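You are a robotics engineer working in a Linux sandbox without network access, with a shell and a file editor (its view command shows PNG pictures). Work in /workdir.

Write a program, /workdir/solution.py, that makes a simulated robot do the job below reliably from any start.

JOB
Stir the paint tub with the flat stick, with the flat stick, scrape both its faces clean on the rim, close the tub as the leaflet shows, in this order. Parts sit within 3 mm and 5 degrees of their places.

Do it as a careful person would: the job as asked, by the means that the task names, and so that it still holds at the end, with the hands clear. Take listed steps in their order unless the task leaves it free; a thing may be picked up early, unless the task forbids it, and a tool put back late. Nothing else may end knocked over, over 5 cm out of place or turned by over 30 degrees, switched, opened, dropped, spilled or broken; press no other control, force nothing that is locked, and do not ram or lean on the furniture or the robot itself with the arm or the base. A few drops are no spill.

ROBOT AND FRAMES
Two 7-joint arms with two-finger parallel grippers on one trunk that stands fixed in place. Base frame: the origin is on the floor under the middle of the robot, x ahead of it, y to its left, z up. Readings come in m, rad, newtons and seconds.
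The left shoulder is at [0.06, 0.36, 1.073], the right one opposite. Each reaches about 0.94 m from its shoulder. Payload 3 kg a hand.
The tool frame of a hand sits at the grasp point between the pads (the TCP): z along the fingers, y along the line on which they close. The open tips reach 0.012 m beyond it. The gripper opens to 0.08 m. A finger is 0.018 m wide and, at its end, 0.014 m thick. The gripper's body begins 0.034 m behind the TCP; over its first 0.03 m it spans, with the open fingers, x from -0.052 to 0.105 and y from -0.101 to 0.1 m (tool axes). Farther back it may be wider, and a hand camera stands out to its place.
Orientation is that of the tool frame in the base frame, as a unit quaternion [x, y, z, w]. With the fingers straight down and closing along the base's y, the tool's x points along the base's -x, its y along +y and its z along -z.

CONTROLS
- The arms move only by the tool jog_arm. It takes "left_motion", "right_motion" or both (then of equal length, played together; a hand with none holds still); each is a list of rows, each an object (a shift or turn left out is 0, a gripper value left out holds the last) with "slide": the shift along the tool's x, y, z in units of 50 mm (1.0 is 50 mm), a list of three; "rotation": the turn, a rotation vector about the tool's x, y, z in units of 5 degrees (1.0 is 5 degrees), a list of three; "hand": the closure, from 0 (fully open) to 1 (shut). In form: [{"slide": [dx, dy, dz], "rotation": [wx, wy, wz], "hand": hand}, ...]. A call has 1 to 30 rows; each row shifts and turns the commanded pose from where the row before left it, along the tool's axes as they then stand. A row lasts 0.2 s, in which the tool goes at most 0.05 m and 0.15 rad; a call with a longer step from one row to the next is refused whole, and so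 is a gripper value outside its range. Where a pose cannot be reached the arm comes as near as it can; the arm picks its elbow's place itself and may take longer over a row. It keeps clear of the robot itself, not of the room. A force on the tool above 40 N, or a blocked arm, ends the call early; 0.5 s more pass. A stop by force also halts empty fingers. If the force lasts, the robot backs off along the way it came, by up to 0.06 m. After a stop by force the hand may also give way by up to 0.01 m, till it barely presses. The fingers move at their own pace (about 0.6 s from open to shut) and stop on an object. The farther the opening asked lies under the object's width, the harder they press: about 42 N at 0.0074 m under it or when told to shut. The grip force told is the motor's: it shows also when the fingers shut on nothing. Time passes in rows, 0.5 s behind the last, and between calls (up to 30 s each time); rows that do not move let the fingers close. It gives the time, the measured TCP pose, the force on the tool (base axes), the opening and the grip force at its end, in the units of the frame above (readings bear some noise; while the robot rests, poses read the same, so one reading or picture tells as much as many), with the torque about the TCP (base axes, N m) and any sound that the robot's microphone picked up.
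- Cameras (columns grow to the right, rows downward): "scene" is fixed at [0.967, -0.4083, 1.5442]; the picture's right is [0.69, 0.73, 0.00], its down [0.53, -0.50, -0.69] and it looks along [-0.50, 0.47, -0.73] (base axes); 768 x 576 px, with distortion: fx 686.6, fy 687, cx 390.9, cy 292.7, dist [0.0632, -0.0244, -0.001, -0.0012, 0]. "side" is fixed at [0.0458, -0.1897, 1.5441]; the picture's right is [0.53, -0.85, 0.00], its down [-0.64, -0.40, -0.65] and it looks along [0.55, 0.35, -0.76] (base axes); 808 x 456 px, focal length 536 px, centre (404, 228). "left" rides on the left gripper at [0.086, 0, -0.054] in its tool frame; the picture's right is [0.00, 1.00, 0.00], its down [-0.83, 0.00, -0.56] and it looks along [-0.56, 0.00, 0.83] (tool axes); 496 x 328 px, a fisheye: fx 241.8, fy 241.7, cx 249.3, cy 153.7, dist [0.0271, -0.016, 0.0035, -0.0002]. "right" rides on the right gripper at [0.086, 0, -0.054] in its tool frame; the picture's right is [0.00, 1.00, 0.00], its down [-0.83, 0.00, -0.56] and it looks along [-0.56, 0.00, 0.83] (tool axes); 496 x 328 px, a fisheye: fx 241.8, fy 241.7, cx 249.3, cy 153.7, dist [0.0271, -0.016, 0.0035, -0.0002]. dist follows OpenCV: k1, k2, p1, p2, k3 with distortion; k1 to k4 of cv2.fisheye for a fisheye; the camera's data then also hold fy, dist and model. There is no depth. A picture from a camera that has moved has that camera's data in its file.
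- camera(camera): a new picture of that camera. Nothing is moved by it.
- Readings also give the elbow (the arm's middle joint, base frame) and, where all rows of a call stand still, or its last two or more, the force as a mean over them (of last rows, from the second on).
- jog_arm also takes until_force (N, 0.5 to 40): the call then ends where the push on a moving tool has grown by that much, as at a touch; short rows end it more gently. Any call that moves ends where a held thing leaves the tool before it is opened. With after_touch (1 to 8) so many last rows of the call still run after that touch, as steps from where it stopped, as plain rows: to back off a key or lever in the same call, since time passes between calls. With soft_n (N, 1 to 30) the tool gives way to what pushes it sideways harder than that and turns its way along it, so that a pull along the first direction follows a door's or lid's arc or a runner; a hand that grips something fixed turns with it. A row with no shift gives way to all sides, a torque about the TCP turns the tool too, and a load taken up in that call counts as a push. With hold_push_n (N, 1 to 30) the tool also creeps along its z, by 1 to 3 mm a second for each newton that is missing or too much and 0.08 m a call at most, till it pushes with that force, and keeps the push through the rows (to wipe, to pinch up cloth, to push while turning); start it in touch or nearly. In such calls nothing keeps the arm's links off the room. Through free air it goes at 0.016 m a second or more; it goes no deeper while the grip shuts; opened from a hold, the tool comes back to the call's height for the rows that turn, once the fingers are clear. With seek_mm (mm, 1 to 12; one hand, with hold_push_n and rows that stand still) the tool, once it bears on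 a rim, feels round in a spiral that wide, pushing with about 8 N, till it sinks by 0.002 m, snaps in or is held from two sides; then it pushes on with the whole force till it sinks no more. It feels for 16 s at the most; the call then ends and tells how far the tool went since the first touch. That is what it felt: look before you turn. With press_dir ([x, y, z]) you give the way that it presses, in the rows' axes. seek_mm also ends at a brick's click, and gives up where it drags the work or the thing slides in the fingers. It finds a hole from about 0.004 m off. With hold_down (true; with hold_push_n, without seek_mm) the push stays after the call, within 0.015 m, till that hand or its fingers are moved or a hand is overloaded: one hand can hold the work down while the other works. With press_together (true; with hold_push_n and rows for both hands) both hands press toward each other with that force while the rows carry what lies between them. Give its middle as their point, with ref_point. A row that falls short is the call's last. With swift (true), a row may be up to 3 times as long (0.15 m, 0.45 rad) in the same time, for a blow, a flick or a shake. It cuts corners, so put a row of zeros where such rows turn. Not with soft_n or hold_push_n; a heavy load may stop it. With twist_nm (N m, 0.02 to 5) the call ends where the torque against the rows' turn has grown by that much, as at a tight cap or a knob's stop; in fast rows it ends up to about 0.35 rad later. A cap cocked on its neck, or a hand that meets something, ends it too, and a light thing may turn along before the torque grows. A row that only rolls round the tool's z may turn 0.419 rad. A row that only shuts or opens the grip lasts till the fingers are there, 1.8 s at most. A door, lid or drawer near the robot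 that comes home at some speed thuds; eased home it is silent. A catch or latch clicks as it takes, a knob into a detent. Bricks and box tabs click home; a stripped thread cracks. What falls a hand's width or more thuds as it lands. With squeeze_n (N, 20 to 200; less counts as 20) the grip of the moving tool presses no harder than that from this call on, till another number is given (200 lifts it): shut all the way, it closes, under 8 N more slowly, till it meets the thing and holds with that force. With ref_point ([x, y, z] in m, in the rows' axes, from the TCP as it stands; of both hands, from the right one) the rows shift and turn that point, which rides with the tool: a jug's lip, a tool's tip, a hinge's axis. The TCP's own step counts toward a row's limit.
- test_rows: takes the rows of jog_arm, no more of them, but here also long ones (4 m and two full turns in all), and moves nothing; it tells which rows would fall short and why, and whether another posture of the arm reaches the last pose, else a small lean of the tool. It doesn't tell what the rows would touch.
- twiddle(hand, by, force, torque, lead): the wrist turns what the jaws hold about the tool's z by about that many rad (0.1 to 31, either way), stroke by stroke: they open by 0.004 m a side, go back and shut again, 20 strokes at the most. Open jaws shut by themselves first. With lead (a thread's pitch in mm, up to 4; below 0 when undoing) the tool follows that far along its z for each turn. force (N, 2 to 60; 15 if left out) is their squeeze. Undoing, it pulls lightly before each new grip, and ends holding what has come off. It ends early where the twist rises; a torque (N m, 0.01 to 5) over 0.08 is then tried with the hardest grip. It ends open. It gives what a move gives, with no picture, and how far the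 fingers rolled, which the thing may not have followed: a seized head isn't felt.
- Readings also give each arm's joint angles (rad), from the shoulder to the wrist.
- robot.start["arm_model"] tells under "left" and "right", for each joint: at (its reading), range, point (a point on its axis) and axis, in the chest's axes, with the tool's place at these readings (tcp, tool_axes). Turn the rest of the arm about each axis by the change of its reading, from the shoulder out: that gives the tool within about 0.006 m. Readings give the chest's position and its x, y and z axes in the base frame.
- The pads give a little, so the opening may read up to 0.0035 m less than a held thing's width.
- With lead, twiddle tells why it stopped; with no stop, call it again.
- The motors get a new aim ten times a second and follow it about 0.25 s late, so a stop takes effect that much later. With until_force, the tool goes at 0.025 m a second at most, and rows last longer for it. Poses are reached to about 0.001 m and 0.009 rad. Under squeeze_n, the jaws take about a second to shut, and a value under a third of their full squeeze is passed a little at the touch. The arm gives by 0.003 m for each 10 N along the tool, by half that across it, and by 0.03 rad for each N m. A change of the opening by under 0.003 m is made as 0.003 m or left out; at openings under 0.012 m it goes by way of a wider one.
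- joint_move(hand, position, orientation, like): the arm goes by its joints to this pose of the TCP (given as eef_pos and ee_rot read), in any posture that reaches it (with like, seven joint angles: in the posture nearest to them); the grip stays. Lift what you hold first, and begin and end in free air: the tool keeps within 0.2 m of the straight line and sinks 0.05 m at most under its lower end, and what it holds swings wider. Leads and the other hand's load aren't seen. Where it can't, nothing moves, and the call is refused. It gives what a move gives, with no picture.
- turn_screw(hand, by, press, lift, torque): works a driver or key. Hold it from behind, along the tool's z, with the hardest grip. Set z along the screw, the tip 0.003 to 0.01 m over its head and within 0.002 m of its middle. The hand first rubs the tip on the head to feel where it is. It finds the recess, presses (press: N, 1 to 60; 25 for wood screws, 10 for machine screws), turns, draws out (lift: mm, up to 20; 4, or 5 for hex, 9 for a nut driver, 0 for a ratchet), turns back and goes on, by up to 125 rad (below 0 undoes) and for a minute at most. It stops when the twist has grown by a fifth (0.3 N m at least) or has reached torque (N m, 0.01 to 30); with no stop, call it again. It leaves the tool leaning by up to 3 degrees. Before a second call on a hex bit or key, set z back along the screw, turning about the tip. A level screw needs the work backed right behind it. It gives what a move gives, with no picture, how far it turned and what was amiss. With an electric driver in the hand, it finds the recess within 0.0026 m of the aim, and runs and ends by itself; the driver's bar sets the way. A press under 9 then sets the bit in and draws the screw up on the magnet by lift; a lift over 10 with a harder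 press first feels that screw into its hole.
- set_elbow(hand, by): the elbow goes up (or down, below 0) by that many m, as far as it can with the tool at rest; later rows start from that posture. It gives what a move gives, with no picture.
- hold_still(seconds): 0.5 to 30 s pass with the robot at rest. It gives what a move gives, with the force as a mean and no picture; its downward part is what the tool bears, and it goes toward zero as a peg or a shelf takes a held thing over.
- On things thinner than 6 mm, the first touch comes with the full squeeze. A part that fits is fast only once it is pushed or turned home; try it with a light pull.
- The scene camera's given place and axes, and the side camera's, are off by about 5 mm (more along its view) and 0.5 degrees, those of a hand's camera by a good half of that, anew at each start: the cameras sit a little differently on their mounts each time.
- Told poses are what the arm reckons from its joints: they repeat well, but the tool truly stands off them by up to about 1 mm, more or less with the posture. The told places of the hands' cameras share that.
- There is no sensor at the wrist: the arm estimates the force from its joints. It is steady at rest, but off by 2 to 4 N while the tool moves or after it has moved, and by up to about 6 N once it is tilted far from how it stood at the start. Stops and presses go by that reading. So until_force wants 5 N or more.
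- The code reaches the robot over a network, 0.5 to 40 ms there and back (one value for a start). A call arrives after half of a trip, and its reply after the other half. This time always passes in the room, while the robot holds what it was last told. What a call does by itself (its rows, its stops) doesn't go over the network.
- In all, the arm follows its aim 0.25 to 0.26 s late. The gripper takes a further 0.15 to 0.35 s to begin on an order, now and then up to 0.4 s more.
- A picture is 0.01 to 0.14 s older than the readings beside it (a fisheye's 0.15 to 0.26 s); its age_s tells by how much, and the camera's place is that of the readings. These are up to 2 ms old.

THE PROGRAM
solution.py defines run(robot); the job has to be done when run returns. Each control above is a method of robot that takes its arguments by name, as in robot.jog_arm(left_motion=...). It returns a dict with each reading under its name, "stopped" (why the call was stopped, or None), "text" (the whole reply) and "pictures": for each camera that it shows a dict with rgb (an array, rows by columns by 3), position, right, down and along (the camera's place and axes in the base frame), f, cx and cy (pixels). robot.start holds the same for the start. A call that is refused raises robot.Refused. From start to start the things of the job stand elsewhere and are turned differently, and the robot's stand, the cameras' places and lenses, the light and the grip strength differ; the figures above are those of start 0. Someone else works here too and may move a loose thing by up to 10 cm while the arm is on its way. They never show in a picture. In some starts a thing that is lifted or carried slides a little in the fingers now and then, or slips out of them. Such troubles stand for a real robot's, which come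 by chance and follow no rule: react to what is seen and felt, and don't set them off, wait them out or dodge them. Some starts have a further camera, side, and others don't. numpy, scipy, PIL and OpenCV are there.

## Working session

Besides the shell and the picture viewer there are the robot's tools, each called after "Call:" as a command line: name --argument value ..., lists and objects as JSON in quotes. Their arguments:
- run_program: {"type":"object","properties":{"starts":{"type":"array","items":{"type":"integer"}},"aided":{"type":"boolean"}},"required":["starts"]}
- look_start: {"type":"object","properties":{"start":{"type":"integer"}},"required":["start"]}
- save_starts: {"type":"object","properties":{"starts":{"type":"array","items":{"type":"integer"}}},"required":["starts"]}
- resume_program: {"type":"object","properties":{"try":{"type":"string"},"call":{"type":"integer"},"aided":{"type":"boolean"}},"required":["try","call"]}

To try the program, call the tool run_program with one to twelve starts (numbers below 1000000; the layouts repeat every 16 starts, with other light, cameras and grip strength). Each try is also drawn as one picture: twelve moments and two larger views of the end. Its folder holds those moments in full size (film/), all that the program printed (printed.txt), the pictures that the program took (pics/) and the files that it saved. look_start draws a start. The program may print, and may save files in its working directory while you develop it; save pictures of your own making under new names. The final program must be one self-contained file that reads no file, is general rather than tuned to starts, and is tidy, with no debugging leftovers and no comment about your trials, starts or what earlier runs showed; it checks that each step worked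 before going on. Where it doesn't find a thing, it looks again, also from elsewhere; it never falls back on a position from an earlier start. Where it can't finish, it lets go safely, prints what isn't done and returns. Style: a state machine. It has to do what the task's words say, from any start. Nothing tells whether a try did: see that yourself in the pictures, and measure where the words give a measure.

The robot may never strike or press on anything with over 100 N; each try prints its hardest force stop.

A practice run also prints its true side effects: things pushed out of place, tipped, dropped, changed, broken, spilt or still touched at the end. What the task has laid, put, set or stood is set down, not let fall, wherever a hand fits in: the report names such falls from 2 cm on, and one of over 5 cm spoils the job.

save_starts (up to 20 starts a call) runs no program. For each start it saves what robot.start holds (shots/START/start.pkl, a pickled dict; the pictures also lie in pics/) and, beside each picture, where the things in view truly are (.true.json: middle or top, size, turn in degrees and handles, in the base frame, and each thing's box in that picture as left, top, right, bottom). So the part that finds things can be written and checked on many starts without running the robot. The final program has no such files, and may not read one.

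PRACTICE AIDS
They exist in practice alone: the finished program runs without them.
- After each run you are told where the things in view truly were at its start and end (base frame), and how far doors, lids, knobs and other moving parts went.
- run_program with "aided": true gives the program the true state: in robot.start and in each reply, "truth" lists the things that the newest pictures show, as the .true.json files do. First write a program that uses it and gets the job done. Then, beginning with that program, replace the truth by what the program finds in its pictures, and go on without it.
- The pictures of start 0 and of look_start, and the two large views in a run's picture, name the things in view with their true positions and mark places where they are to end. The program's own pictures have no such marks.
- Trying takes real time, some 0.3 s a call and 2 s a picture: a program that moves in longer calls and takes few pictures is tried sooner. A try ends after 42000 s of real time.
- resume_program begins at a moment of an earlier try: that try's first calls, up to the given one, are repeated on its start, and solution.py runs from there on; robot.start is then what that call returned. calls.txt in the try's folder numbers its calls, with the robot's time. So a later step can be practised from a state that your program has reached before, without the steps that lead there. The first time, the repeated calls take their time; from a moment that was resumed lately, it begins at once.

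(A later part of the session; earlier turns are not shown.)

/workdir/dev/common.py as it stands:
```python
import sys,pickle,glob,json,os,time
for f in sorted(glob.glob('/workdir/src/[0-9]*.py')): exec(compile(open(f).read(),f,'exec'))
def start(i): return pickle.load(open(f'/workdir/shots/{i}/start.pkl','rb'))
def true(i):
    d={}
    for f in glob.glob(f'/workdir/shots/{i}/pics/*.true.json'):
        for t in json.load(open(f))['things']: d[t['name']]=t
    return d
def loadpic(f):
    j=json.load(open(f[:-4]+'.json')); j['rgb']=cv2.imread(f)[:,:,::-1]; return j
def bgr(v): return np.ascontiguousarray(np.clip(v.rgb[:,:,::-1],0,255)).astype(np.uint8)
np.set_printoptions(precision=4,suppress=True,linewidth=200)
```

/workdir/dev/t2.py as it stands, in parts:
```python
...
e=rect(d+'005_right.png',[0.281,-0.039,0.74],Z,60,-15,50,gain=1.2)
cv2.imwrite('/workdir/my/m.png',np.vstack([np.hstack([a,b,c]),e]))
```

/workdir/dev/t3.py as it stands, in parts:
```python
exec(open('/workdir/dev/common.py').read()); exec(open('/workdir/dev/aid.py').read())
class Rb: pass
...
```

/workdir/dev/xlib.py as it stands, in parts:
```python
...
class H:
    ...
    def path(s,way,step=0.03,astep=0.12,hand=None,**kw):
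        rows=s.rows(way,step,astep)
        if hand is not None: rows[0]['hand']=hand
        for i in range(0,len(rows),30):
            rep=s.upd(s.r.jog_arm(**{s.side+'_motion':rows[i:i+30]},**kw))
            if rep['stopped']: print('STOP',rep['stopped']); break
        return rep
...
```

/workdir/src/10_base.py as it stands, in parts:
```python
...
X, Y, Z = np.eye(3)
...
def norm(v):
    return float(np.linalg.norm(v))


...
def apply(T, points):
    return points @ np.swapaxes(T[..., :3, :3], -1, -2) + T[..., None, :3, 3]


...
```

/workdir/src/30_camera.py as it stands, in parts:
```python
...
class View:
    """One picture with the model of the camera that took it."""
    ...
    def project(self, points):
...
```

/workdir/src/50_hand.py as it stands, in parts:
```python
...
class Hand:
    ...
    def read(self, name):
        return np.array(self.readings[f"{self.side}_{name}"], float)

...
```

Call:
run_program --starts '[17,18,19,20,21,22]' --aided true

```text
start 17: the program ran to its end; ended at 376 s after 242 calls; force stops 0; side effects: none; picture: runs/016_start17/film.png
truly, at the start (base frame, m): flat stick middle [0.61, 0.157, 0.849], turned -89.0 degrees; paint tub middle [0.51, 0.018, 0.786], turned 0.0 degrees; purple ring middle [0.426, 0.146, 0.746], turned 44.0 degrees; sieve middle [0.66, -0.087, 0.755], turned -91.0 degrees; tub lid middle [0.349, -0.099, 0.76], turned -83.0 degrees; spout middle [0.807, -0.066, 0.76], turned 177.0 degrees; spout cap middle [0.773, 0.062, 0.748], turned 60.0 degrees; leaflet middle [0.451, 0.318, 0.873], turned 5.0 degrees; drip glass middle [0.61, 0.14, 0.79], turned 1.0 degrees; yellow ring middle [0.325, 0.133, 0.746], turned 0.0 degrees; green ring middle [0.285, 0.053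, 0.746], turned 0.0 degrees
truly, at the end (base frame, m): flat stick middle [0.611, 0.157, 0.847], turned -90.0 degrees; paint tub middle [0.511, 0.018, 0.786], turned 0.0 degrees; purple ring middle [0.512, 0.018, 0.836], turned 14.0 degrees; sieve middle [0.512, 0.018, 0.852], turned -76.0 degrees; tub lid middle [0.511, 0.018, 0.839], turned -53.0 degrees; spout middle [0.511, 0.018, 0.873], turned -75.0 degrees; spout cap middle [0.511, 0.018, 0.894], turned -150.0 degrees
> survey ['stir the paint'] t 0.0
   tub views right [240.   0. 135.  60.]
   tub views left [135.  15. 240. 315.]
> take_stick ['stir the paint'] t 71.5
   take left cost 0.18 lean 0 skew 0 roll 14 
   width 0.0018 grip 41.1
> stir ['stir the paint'] t 87.8
> scrape ['scrape the stick'] t 140.6
> put_stick_back ['put the stick back'] t 198.9
   MOVED stick [ 0.0013 -0.0087 -0.0041]
   released stick [ 0.001  -0.0156  0.0124] 19
> take_part ['lid'] t 213.7
   take left cost 0.00 lean 0 skew 0 roll 0 
   width 0.0348 grip 41.6
> fit_part ['lid'] t 225.8
      l t 232.7 [0.511  0.0185 0.8451] F [ 0.5 -0.2  1.2] w 0.0348 stopped in row 7 (left hand): the force on the too 
      l t 236.1 [0.511  0.0182 0.8437] F [-5.2  4.8 18.9] w 0.0348  ['heard: snap']
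   released lid [0.     0.     0.0005] 0
> take_part ['ring'] t 240.1
   take right cost 0.00 lean 0 skew 0 roll 0 
   width 0.0471 grip 40.9
> fit_part ['ring'] t 259.6
   released ring [0.001 0.001 0.001] 0
> take_part ['sieve'] t 270.7
   take right cost 0.00 lean 0 skew 0 roll 0 
   width 0.0285 grip 41.0
> fit_part ['sieve'] t 284.6
      r t 293.3 [0.5109 0.0191 0.8719] F [ 2.9  2.  -0.9] w 0.0285 stopped in row 11 (right hand): the force on the t 
   released sieve [0. 0. 0.] 0
> take_part ['spout'] t 295.7
   take right cost 0.69 lean -50 skew 0 roll 0 
   width 0.0411 grip 40.8
> fit_part ['spout'] t 309.9
   HELD off spout [ 0.4787  2.0128 -0.2565] 0.0
      r t 321.6 [0.5113 0.0198 0.8627] F [0.4 1.6 2.8] w 0.0411 stopped in row 8 (right hand): the force on the to 
      r t 325.0 [0.511  0.0198 0.8614] F [-5.9  3.1 22.4] w 0.0411  ['heard: snap']
   released spout [0.     0.     0.0005] 0
> take_part ['cap'] t 328.5
   take left cost 2.75 lean 80 skew 0 roll 0 
   width 0.0162 grip 40.4
> fit_part ['cap'] t 352.8
      l t 364.6 [0.5057 0.0145 0.8984] F [ 4.3 -0.7 -2.7] w 0.0162 stopped in row 9 (left hand): the force on the too 
      l t 366.8 [0.5057 0.0148 0.8971] F [ 2.3  1.2 10.3] w 0.0162  ['heard: snap']
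   released cap [0.     0.     0.0005] 0
> finish [] t 370.4
The paint is stirred, the stick is scraped and the tub is closed.

start 18: the program ran to its end; ended at 452 s after 285 calls; force stops 0; side effects: none; picture: runs/016_start18/film.png
truly, at the start (base frame, m): flat stick middle [0.797, 0.105, 0.849], turned -73.0 degrees; paint tub middle [0.66, 0.068, 0.786], turned 0.0 degrees; purple ring middle [0.779, -0.059, 0.746], turned 153.0 degrees; sieve middle [0.667, -0.057, 0.755], turned -94.0 degrees; tub lid middle [0.466, -0.066, 0.76], turned 112.0 degrees; spout middle [0.511, 0.087, 0.76], turned 61.0 degrees; spout cap middle [0.545, 0.163, 0.748], turned -99.0 degrees; yellow ring middle [0.475, 0.183, 0.746], turned 0.0 degrees; leaflet middle [0.674, 0.381, 0.873], turned 12.0 degrees; green ring middle [0.435, 0.103, 0.746], turned 0.0 degrees
truly, at the end (base frame, m): flat stick middle [0.796, 0.105, 0.846], turned -71.0 degrees; paint tub middle [0.66, 0.067, 0.786], turned 0.0 degrees; purple ring middle [0.66, 0.066, 0.836], turned 169.0 degrees; sieve middle [0.661, 0.067, 0.852], turned -79.0 degrees; tub lid middle [0.66, 0.067, 0.839], turned 127.0 degrees; spout middle [0.66, 0.067, 0.873], turned -128.0 degrees; spout cap middle [0.66, 0.067, 0.894], turned -143.0 degrees
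paint'] t 82.1
> scrape ['scrape the stick'] t 134.9
   HELD off stick [-1.8659 -1.0441 -0.2671] 0.1
> put_stick_back ['put the stick back'] t 213.0
   MOVED stick [ 0.0065 -0.014  -0.0054]
   released stick [ 0.0057 -0.0179  0.0126] 21
> take_part ['lid'] t 224.5
   take left cost 0.00 lean 0 skew 0 roll 0 
   width 0.0349 grip 32.1
> fit_part ['lid'] t 237.9
      l t 245.4 [0.6597 0.0671 0.8455] F [-1.   0.6  2. ] w 0.0349 stopped in row 7 (left hand): the force on the too 
      l t 248.8 [0.6597 0.0667 0.8442] F [-5.1  4.  18.5] w 0.0351  ['heard: snap']
   released lid [0.     0.     0.0005] 0
> take_part ['ring'] t 252.4
   take right cost 0.01 lean 0 skew 0 roll 0 
   width 0.0461 grip 31.9
> fit_part ['ring'] t 273.4
   released ring [0.001 0.    0.001] 0
> take_part ['sieve'] t 286.3
   take right cost 0.02 lean 0 skew 0 roll 0 
   width 0.0286 grip 31.9
> fit_part ['sieve'] t 297.8
   released sieve [0.001 0.    0.   ] 0
> take_part ['spout'] t 308.1
   take right cost 3.00 lean -100 skew 0 roll 0 staged
   width 0.0401 grip 32.1
> lay_part ['spout'] t 324.1
      r t 329.6 [ 0.4773 -0.0579  0.7598] F [1.  2.4 4.5] w 0.0401 stopped in row 9 (right hand): the force on the to 
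> take_part ['spout'] t 332.2
   take right cost 0.64 lean -50 skew 0 roll 0 
   width 0.0405 grip 32.4
> fit_part ['spout'] t 347.3
      r t 356.9 [0.66  0.067 0.862] F [2.7 1.4 3.6] w 0.0405 stopped in row 8 (right hand): the force on the to 
      r t 361.5 [0.6596 0.0665 0.8605] F [-2.8  1.4 25.2] w 0.0405  ['heard: snap']
   released spout [0.     0.     0.0005] 0
> take_part ['cap'] t 365.2
   take right cost 2.18 lean -37 skew 90 roll 0 staged
   width 0.0205 grip 32.0
> lay_part ['cap'] t 396.1
      r t 404.1 [ 0.4631 -0.0824  0.7547] F [1.4 1.6 2. ] w 0.0205 stopped in row 9 (right hand): the force on the to 
> take_part ['cap'] t 406.8
   take right cost 0.66 lean -50 skew 0 roll 0 
   width 0.0157 grip 31.9
> fit_part ['cap'] t 422.8
no way for the right arm: it found no way there; nothing moved
> recover ['cap'] t 422.8
> fit_part ['cap'] t 424.9
   HELD off cap [ 1.5781 -1.1053  0.6181] 8.6
   HELD off cap [ 0.79    0.7282 -0.3213] 8.7
      r t 437.1 [0.6565 0.0609 0.9016] F [-0.6  1.6  1.6] w 0.0157 stopped in row 9 (right hand): the force on the to 
      r t 443.8 [0.6572 0.0625 0.899 ] F [-0.8  4.  25.6] w 0.0157  ['heard: snap']
   released cap [0.     0.     0.0005] 0
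> finish [] t 447.8
The paint is stirred, the stick is scraped and the tub is closed.

start 19: the program ran to its end; ended at 325 s after 168 calls; force stops 0; side effects: tub stick is still touched; picture: runs/016_start19/film.png
truly, at the start (base frame, m): flat stick middle [0.681, 0.022, 0.849], turned -122.0 degrees; paint tub middle [0.51, 0.018, 0.786], turned 0.0 degrees; purple ring middle [0.617, 0.128, 0.746], turned 34.0 degrees; sieve middle [0.808, 0.065, 0.755], turned -97.0 degrees; tub lid middle [0.342, -0.081, 0.76], turned 127.0 degrees; spout middle [0.543, -0.126, 0.76], turned 156.0 degrees; spout cap middle [0.729, -0.057, 0.748], turned -135.0 degrees; leaflet middle [0.458, 0.345, 0.873], turned -5.0 degrees; drip glass middle [0.672, 0.007, 0.79], turned -32.0 degrees
truly, at the end (base frame, m): flat stick middle [0.681, 0.004, 0.85], turned 168.0 degrees; paint tub middle [0.51, 0.017, 0.786], turned -1.0 degrees; purple ring middle [0.617, 0.128, 0.746], turned 34.0 degrees; sieve middle [0.808, 0.065, 0.755], turned -97.0 degrees; tub lid middle [0.342, -0.081, 0.76], turned 127.0 degrees; spout middle [0.543, -0.126, 0.76], turned 156.0 degrees; spout cap middle [0.729, -0.057, 0.748], turned -135.0 degrees; drip glass middle [0.672, 0.007, 0.79], turned -32.0 degrees; leaflet middle [0.458, 0.345, 0.873], turned -5.0 degrees; yellow ring middle [0.325, 0.133, 0.746], turned 0.0 degrees; cup handle middle [1.1, 0.081, 0.782], turned 0.0 degrees
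> survey ['stir the paint'] t 0.0
   tub views right [240.   0. 135.  60.]
   tub views left [135.  15. 240. 315.]
> take_stick ['stir the paint'] t 71.6
   take left cost 0.35 lean 0 skew 0 roll 14 
   width 0.0017 grip 43.1
> stir ['stir the paint'] t 94.7
   HELD off stick [-0.2549  0.2854 18.353 ] 0.3
> scrape ['scrape the stick'] t 147.5
   HELD off stick [-1.5606 -0.5318  3.6059] 0.3
> put_stick_back ['put the stick back'] t 220.9
   HELD off stick [1.0146 0.4569 2.813 ] 0.9
the stick has left the left hand
> recover ['put the stick back'] t 230.4
> survey ['put the stick back'] t 236.2
> take_stick ['put the stick back'] t 259.5
   take left cost 0.16 lean 0 skew 0 roll -4 
      l t 277.3 [0.6887 0.0029 0.9571] F [0.6 0.5 3.4] w 0.0357 stopped in row 4 (left hand): the force on the too 
the left hand met something on its way to the stick
> recover ['put the stick back'] t 277.3
> survey ['put the stick back'] t 282.9
> take_stick ['put the stick back'] t 307.6
   take left cost 0.16 lean 0 skew 0 roll -4 
      l t 325.3 [0.6886 0.0021 0.9573] F [0.  1.  4.4] w 0.0357 stopped in row 3 (left hand): the force on the too 
the left hand met something on its way to the stick
> give_up ['put the stick back'] t 325.3
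Not done: put the stick back, fit the lid, fit the ring, fit the sieve, fit the spout, fit the cap

start 20: the program ran to its end; ended at 386 s after 246 calls; force stops 0; side effects: none; picture: runs/016_start20/film.png
truly, at the start (base frame, m): flat stick middle [0.793, 0.121, 0.849], turned -89.0 degrees; paint tub middle [0.61, 0.118, 0.786], turned 0.0 degrees; purple ring middle [0.549, 0.231, 0.746], turned 130.0 degrees; sieve middle [0.615, 0.002, 0.755], turned -155.0 degrees; tub lid middle [0.415, -0.008, 0.76], turned -122.0 degrees; spout middle [0.81, 0.01, 0.76], turned -135.0 degrees; spout cap middle [0.575, -0.062, 0.748], turned -178.0 degrees; leaflet middle [0.591, 0.434, 0.873], turned 1.0 degrees; yellow ring middle [0.425, 0.233, 0.746], turned 0.0 degrees; green ring middle [0.385, 0.153, 0.746], turned 0.0 degrees; drip glass middle [0.793, 0.104, 0.79], turned 1.0 degrees
truly, at the end (base frame, m): flat stick middle [0.794, 0.122, 0.849], turned -89.0 degrees; paint tub middle [0.61, 0.117, 0.786], turned 0.0 degrees; purple ring middle [0.61, 0.116, 0.836], turned 115.0 degrees; sieve middle [0.61, 0.116, 0.852], turned -141.0 degrees; tub lid middle [0.61, 0.117, 0.839], turned -122.0 degrees; spout middle [0.61, 0.117, 0.873], turned -105.0 degrees; spout cap middle [0.61, 0.117, 0.894], turned -120.0 degrees
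> survey ['stir the paint'] t 0.0
   tub views right [240. 135.   0. 300.]
   tub views left [150.  30. 255. 330.]
> take_stick ['stir the paint'] t 65.5
   take left cost 0.33 lean 0 skew 0 roll -14 
   width 0.0017 grip 30.3
> stir ['stir the paint'] t 86.2
> scrape ['scrape the stick'] t 139.0
   HELD off stick [ 0.5826 -1.8115 -0.828 ] 0.2
> put_stick_back ['put the stick back'] t 199.7
   MOVED stick [-0.0004 -0.0048 -0.0025]
   released stick [ 0.0015 -0.0096  0.0129] 16
> take_part ['lid'] t 212.1
   take right cost 0.00 lean 0 skew 0 roll 0 
   width 0.0345 grip 30.4
> fit_part ['lid'] t 230.2
      r t 239.0 [0.6093 0.1173 0.8457] F [-1.5 -0.6  2. ] w 0.0345 stopped in row 6 (right hand): the force on the to 
      r t 243.4 [0.6096 0.1178 0.8444] F [-4.8 -4.3 19.7] w 0.0345  ['heard: snap']
   released lid [0.     0.     0.0005] 0
> take_part ['ring'] t 247.0
   take left cost 0.01 lean 0 skew 0 roll 0 
   width 0.047 grip 30.5
> fit_part ['ring'] t 264.7
   released ring [0.    0.    0.001] 0
> take_part ['sieve'] t 275.7
   take right cost 0.09 lean -10 skew 0 roll 0 
   width 0.0287 grip 30.5
> fit_part ['sieve'] t 294.3
      r t 301.9 [0.6098 0.1166 0.8711] F [-1.9  0.8  2.3] w 0.0287 stopped in row 11 (right hand): the force on the t 
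   released sieve [0. 0. 0.] 0
> take_part ['spout'] t 304.5
   take right cost 1.48 lean -60 skew 0 roll 0 
   width 0.0406 grip 30.0
> fit_part ['spout'] t 319.0
      r t 330.7 [0.6103 0.1172 0.8618] F [-2.1  0.8  2.3] w 0.0406 stopped in row 8 (right hand): the force on the to 
      r t 335.2 [0.6101 0.1173 0.8607] F [-8.4 -1.  22.9] w 0.0406  ['heard: snap']
   released spout [0.     0.     0.0005] 0
> take_part ['cap'] t 339.4
   take right cost 0.66 lean -50 skew 0 roll 0 
   width 0.0162 grip 29.9
> fit_part ['cap'] t 358.4
      r t 371.6 [0.607  0.1111 0.8996] F [-4.4  0.8  2.3] w 0.0162 stopped in row 9 (right hand): the force on the to 
      r t 376.1 [0.6064 0.111  0.8982] F [-2.1 -1.3 22.3] w 0.0162  ['heard: snap']
   released cap [0.     0.     0.0005] 0
> finish [] t 380.2
The paint is stirred, the stick is scraped and the tub is closed.

start 21: the program ran to its end; ended at 473 s after 301 calls; force stops 0; side effects: none; picture: runs/016_start21/film.png
truly, at the start (base frame, m): flat stick middle [0.647, -0.044, 0.849], turned -93.0 degrees; paint tub middle [0.51, 0.018, 0.786], turned 0.0 degrees; purple ring middle [0.389, -0.043, 0.746], turned 96.0 degrees; sieve middle [0.735, 0.012, 0.755], turned 51.0 degrees; tub lid middle [0.529, -0.123, 0.76], turned 87.0 degrees; spout middle [0.816, -0.049, 0.76], turned -123.0 degrees; spout cap middle [0.428, 0.114, 0.748], turned 17.0 degrees; leaflet middle [0.558, 0.335, 0.873], turned 15.0 degrees; drip glass middle [0.646, -0.062, 0.79], turned -3.0 degrees; yellow ring middle [0.325, 0.133, 0.746], turned 0.0 degrees
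truly, at the end (base frame, m): flat stick middle [0.647, -0.044, 0.846], turned -91.0 degrees; paint tub middle [0.509, 0.018, 0.786], turned 1.0 degrees; purple ring middle [0.509, 0.018, 0.836], turned 96.0 degrees; sieve middle [0.509, 0.018, 0.852], turned 50.0 degrees; tub lid middle [0.509, 0.018, 0.839], turned 103.0 degrees; spout middle [0.509, 0.018, 0.873], turned -105.0 degrees; spout cap middle [0.509, 0.018, 0.894], turned 67.0 degrees
.3
   take left cost 0.12 lean 0 skew 0 roll -14 
   width 0.0019 grip 29.4
> stir ['stir the paint'] t 90.3
> scrape ['scrape the stick'] t 143.2
> put_stick_back ['put the stick back'] t 198.3
   MOVED stick [ 0.0004 -0.0123 -0.0021]
   released stick [ 0.0004 -0.0178  0.0126] 21
> take_part ['lid'] t 209.9
   take right cost 0.01 lean 0 skew 0 roll 0 
   width 0.0354 grip 28.5
> fit_part ['lid'] t 228.6
      r t 236.1 [0.5089 0.0178 0.8455] F [0.4 0.  0. ] w 0.0354 stopped in row 7 (right hand): the force on the to 
      r t 239.5 [0.509  0.0177 0.8443] F [-4.7 -3.5 17.6] w 0.0354  ['heard: snap']
   released lid [0.     0.     0.0005] 0
> take_part ['ring'] t 243.0
   take right cost 0.01 lean 0 skew 0 roll 0 
   width 0.0467 grip 28.8
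> fit_part ['ring'] t 256.1
      r t 264.4 [0.5099 0.0183 0.8422] F [ 0.4 -0.3  0.5] w 0.0467 stopped in row 14 (right hand): the force on the t 
   released ring [0.    0.    0.001] 0
> take_part ['sieve'] t 267.0
   take left cost 0.24 lean 30 skew 0 roll 0 
   width 0.0284 grip 28.9
> fit_part ['sieve'] t 287.0
      l t 300.4 [0.5091 0.018  0.8739] F [ 0.4 -2.3  2.4] w 0.0284 stopped in row 11 (left hand): the force on the to 
   released sieve [0. 0. 0.] 0
> take_part ['spout'] t 302.9
   take right cost 1.96 lean -40 skew 0 roll -15 
      r t 319.8 [ 0.8231 -0.0407  0.7652] F [0.3 1.3 0.3] w 0.0545 stopped in row 6 (right hand): the force on the to 
the right hand met something on its way to the spout
> recover ['spout'] t 319.8
> survey ['spout'] t 326.3
> take_part ['spout'] t 351.4
   take right cost 1.96 lean -40 skew 0 roll -15 
   width 0.0402 grip 29.1
> fit_part ['spout'] t 365.2
      r t 378.9 [0.5072 0.0143 0.8621] F [-0.1  0.5  1.6] w 0.0402 stopped in row 8 (right hand): the force on the to 
      r t 382.2 [0.5071 0.0145 0.8608] F [-2.5 -0.4 20. ] w 0.0402  ['heard: snap']
   released spout [0.     0.     0.0005] 0
> take_part ['cap'] t 385.6
   take right cost 3.34 lean 35 skew 90 roll 0 staged
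   width 0.0205 grip 28.9
> lay_part ['cap'] t 415.0
> take_part ['cap'] t 427.9
   take left cost 0.94 lean -60 skew 0 roll 0 
   width 0.0159 grip 29.2
> fit_part ['cap'] t 450.4
      l t 462.2 [0.5089 0.0246 0.8993] F [-0.5 -3.   4.5] w 0.0159 stopped in row 9 (left hand): the force on the too 
      l t 464.5 [0.5089 0.0245 0.8979] F [-1.  -2.5 16.7] w 0.0159  ['heard: snap']
   released cap [0.     0.     0.0005] 0
> finish [] t 468.3
The paint is stirred, the stick is scraped and the tub is closed.

start 22: the program ran to its end; ended at 455 s after 282 calls; force stops 0; side effects: none; picture: runs/016_start22/film.png
truly, at the start (base frame, m): flat stick middle [0.785, 0.066, 0.849], turned -84.0 degrees; paint tub middle [0.61, 0.018, 0.786], turned 0.0 degrees; purple ring middle [0.473, 0.012, 0.746], turned -171.0 degrees; sieve middle [0.549, 0.163, 0.755], turned -96.0 degrees; tub lid middle [0.563, -0.122, 0.76], turned -63.0 degrees; spout middle [0.778, -0.113, 0.76], turned 31.0 degrees; spout cap middle [0.775, 0.164, 0.748], turned 142.0 degrees; leaflet middle [0.564, 0.309, 0.873], turned 2.0 degrees; yellow ring middle [0.425, 0.133, 0.746], turned 0.0 degrees; drip glass middle [0.787, 0.049, 0.79], turned 6.0 degrees
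truly, at the end (base frame, m): flat stick middle [0.785, 0.066, 0.847], turned -85.0 degrees; paint tub middle [0.61, 0.019, 0.786], turned 0.0 degrees; purple ring middle [0.611, 0.019, 0.836], turned -155.0 degrees; sieve middle [0.61, 0.019, 0.852], turned -112.0 degrees; tub lid middle [0.61, 0.019, 0.839], turned -53.0 degrees; spout middle [0.61, 0.019, 0.873], turned -113.0 degrees; spout cap middle [0.61, 0.019, 0.894], turned 96.0 degrees
> survey ['stir the paint'] t 0.0
   tub views right [240. 120.   0. 300.]
   tub views left [150.  30. 300. 225.]
> take_stick ['stir the paint'] t 64.9
   take left cost 0.33 lean 15 skew 0 roll 14 
   width 0.0017 grip 30.5
> stir ['stir the paint'] t 83.8
> scrape ['scrape the stick'] t 137.1
> put_stick_back ['put the stick back'] t 200.6
   MOVED stick [ 0.0015 -0.0095 -0.0047]
   released stick [ 0.0008 -0.0154  0.0124] 19
> take_part ['lid'] t 215.4
   take right cost 0.00 lean 0 skew 0 roll 0 
   width 0.0339 grip 29.7
> fit_part ['lid'] t 233.4
      r t 240.8 [0.6102 0.0188 0.8455] F [-1.2 -1.9  0.3] w 0.035 stopped in row 7 (right hand): the force on the to 
      r t 246.6 [0.6107 0.0193 0.8418] F [-6.3 -7.4 19.7] w 0.0353  ['heard: snap']
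   released lid [0.     0.     0.0005] 0
> take_part ['ring'] t 250.4
   take left cost 0.01 lean 0 skew 0 roll 0 
   width 0.0465 grip 30.1
> fit_part ['ring'] t 267.6
   released ring [0.    0.    0.001] 0
> take_part ['sieve'] t 278.8
   take right cost 0.01 lean 0 skew 0 roll 0 
   width 0.0283 grip 30.5
> fit_part ['sieve'] t 298.8
   released sieve [0. 0. 0.] 0
> take_part ['spout'] t 308.3
   take right cost 2.21 lean -90 skew 0 roll 0 staged
   width 0.04 grip 29.7
> lay_part ['spout'] t 324.7
      r t 332.5 [ 0.5663 -0.1321  0.7595] F [-0.3 -0.7 -1. ] w 0.04 stopped in row 9 (right hand): the force on the to 
> take_part ['spout'] t 335.2
   take right cost 0.69 lean -50 skew 0 roll 0 
   width 0.0406 grip 30.1
> fit_part ['spout'] t 347.1
      r t 358.1 [0.6104 0.0181 0.8615] F [ 1.6  1.8 -1.2] w 0.0406 stopped in row 8 (right hand): the force on the to 
      r t 362.7 [0.6106 0.0178 0.8602] F [-1.8 -0.9 20.2] w 0.0406  ['heard: snap']
   released spout [0.     0.     0.0005] 0
> take_part ['cap'] t 366.5
   take left cost 6.22 lean 90 skew 80 roll 0 staged
   width 0.0207 grip 30.2
> lay_part ['cap'] t 392.9
> take_part ['cap'] t 404.1
   take left cost 0.67 lean -50 skew 0 roll 0 
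   width 0.0157 grip 29.8
> fit_part ['cap'] t 430.3
      l t 443.1 [0.6069 0.0248 0.8991] F [-0.7  0.6  2.2] w 0.0157 stopped in row 9 (left hand): the force on the too 
      l t 446.6 [0.6067 0.0249 0.8977] F [-4.3  0.3 17.9] w 0.0157  ['heard: snap']
   released cap [0.     0.     0.0005] 0
> finish [] t 450.2
The paint is stirred, the stick is scraped and the tub is closed.
```

```bash
cd /workdir && cat > dev/rec.py <<'E'
exec(open('/workdir/dev/common.py').read())
def load(start,run=None):
    d=sorted(x for x in glob.glob(f'/workdir/runs/{"*" if run is None else "%03d"%run}_start{start}') if os.path.exists(x+'/rec.pkl'))[-1]; R=pickle.load(open(d+'/rec.pkl','rb'))
    for r in R: r['pic']['rgb']=cv2.imdecode(np.frombuffer(r['pic']['png'],np.uint8),1)[:,:,::-1]
    return R
def sheet(ims,labels,cols=4,scale=1.0,out='/workdir/my/m.png'):
    ims=[cv2.resize(np.ascontiguousarray(i),None,fx=scale,fy=scale,interpolation=cv2.INTER_CUBIC if scale>1 else cv2.INTER_AREA) for i in ims]
    h=max(i.shape[0] for i in ims); w=max(i.shape[1] for i in ims); rows=(len(ims)+cols-1)//cols
    M=np.zeros((rows*h,cols*w,3),np.uint8)
    for k,(im,l) in enumerate(zip(ims,labels)):
        cv2.putText(im,str(l),(4,14),0,0.45,(0,255,0),1); M[k//cols*h:k//cols*h+im.shape[0],k%cols*w:k%cols*w+im.shape[1]]=im
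    cv2.imwrite(out,M)
def show(rs,cols=4,scale=1.0): sheet([r['pic']['rgb'][:,:,::-1].copy() for r in rs],[r['tag'] for r in rs],cols,scale)
def tagged(R,*tags): return [r for r in R if r['tag'].startswith(tags)]
E
python3 - <<'E'
exec(open('/workdir/dev/rec.py').read())
show(load(17)[:4]+load(21)[:4]+load(18)[4:8]+load(22)[8:12],4,1)
E
```

```text
(no output)
```

View /workdir/my/m.png

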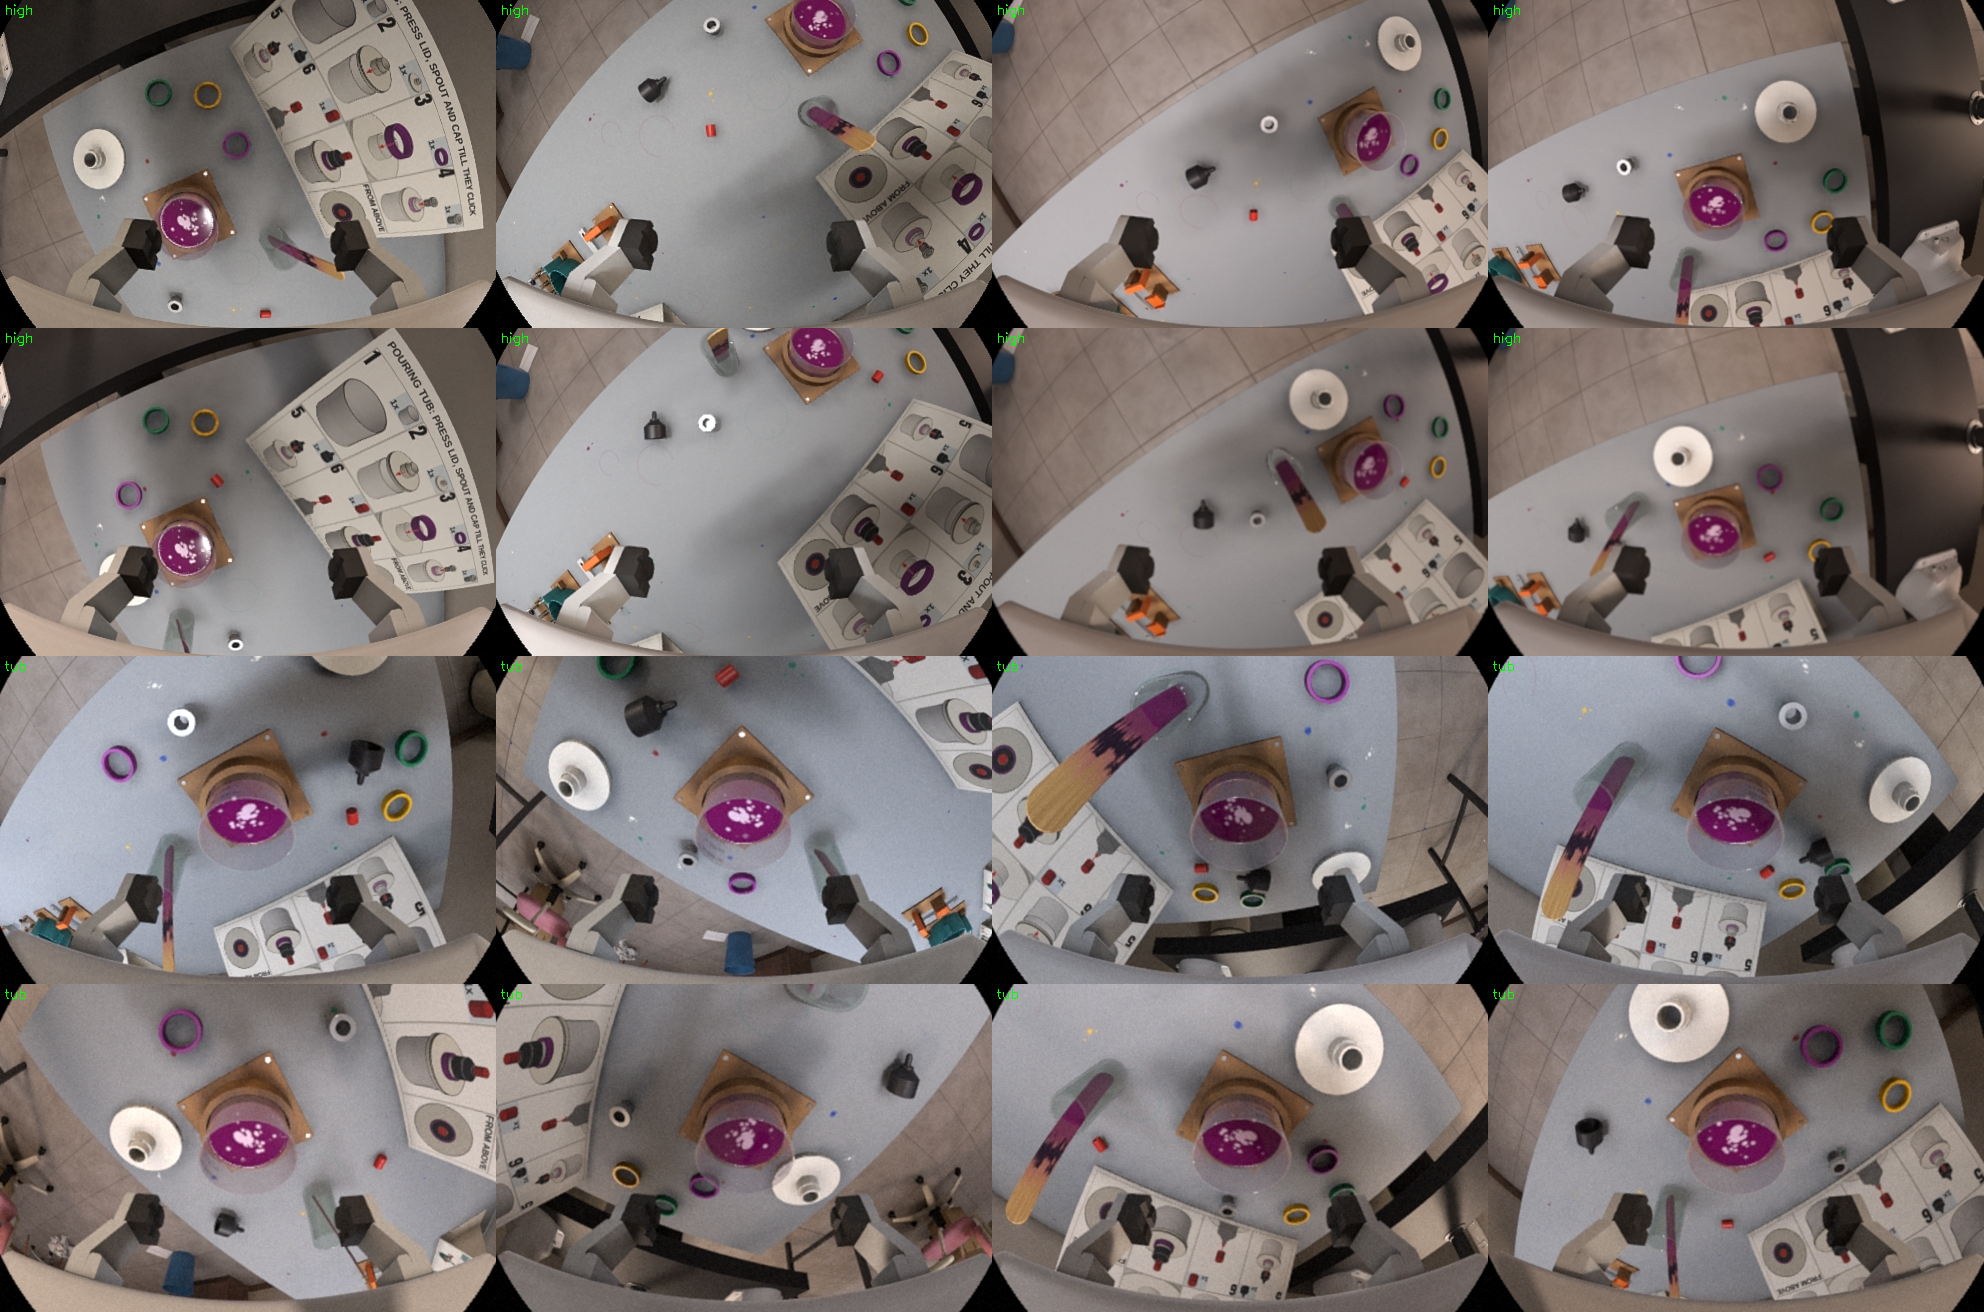

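```bash
cd /workdir && python3 - <<'E'
exec(open('/workdir/dev/rec.py').read())
def crop(r,name,h,size,out=400):
    v=View(r['pic']); c=apply(r['truth'][name],h*Z[None])[0]; u=v.project(c); s=size/norm(c-v.eye)*242
    M=np.array([[2*s/out,0,u[0]-s],[0,2*s/out,u[1]-s]])
    return cv2.warpAffine(bgr(v),M,(out,out),flags=cv2.INTER_CUBIC|cv2.WARP_INVERSE_MAP)
R=load(20); Q=load(18)
T=lambda R,t,k=0: tagged(R,t)[k]
items=[(R[5],'tub',0.035,0.095),(Q[9],'tub',0.035,0.095),(T(R,'again lid',1),'lid',0.015,0.065),(T(R,'again sieve',1),'sieve',0.015,0.028),(T(R,'held sieve',2),'sieve',0.0,0.04),
(T(R,'again spout',1),'spout',0.022,0.036),(T(R,'held spout',2),'spout',0.01,0.05),(T(R,'inspect cap'),'cap',0.01,0.022),(T(Q,'inspect cap'),'cap',0.01,0.022),(T(R,'held cap',2),'cap',-0.005,0.04),
(T(R,'inspect stick',0),'stick',0.1,0.125),(T(R,'inspect stick',1),'stick',0.1,0.125),(T(R,'again stick',1),'stick',0.12,0.09),(T(R,'inspect glass'),'glass',0.05,0.08),(T(R,'held ring',2),'ring',-0.005,0.045)]
sheet([crop(*i) for i in items],[i[0]['tag'] for i in items],5)
E
```

```text
(no output)
```

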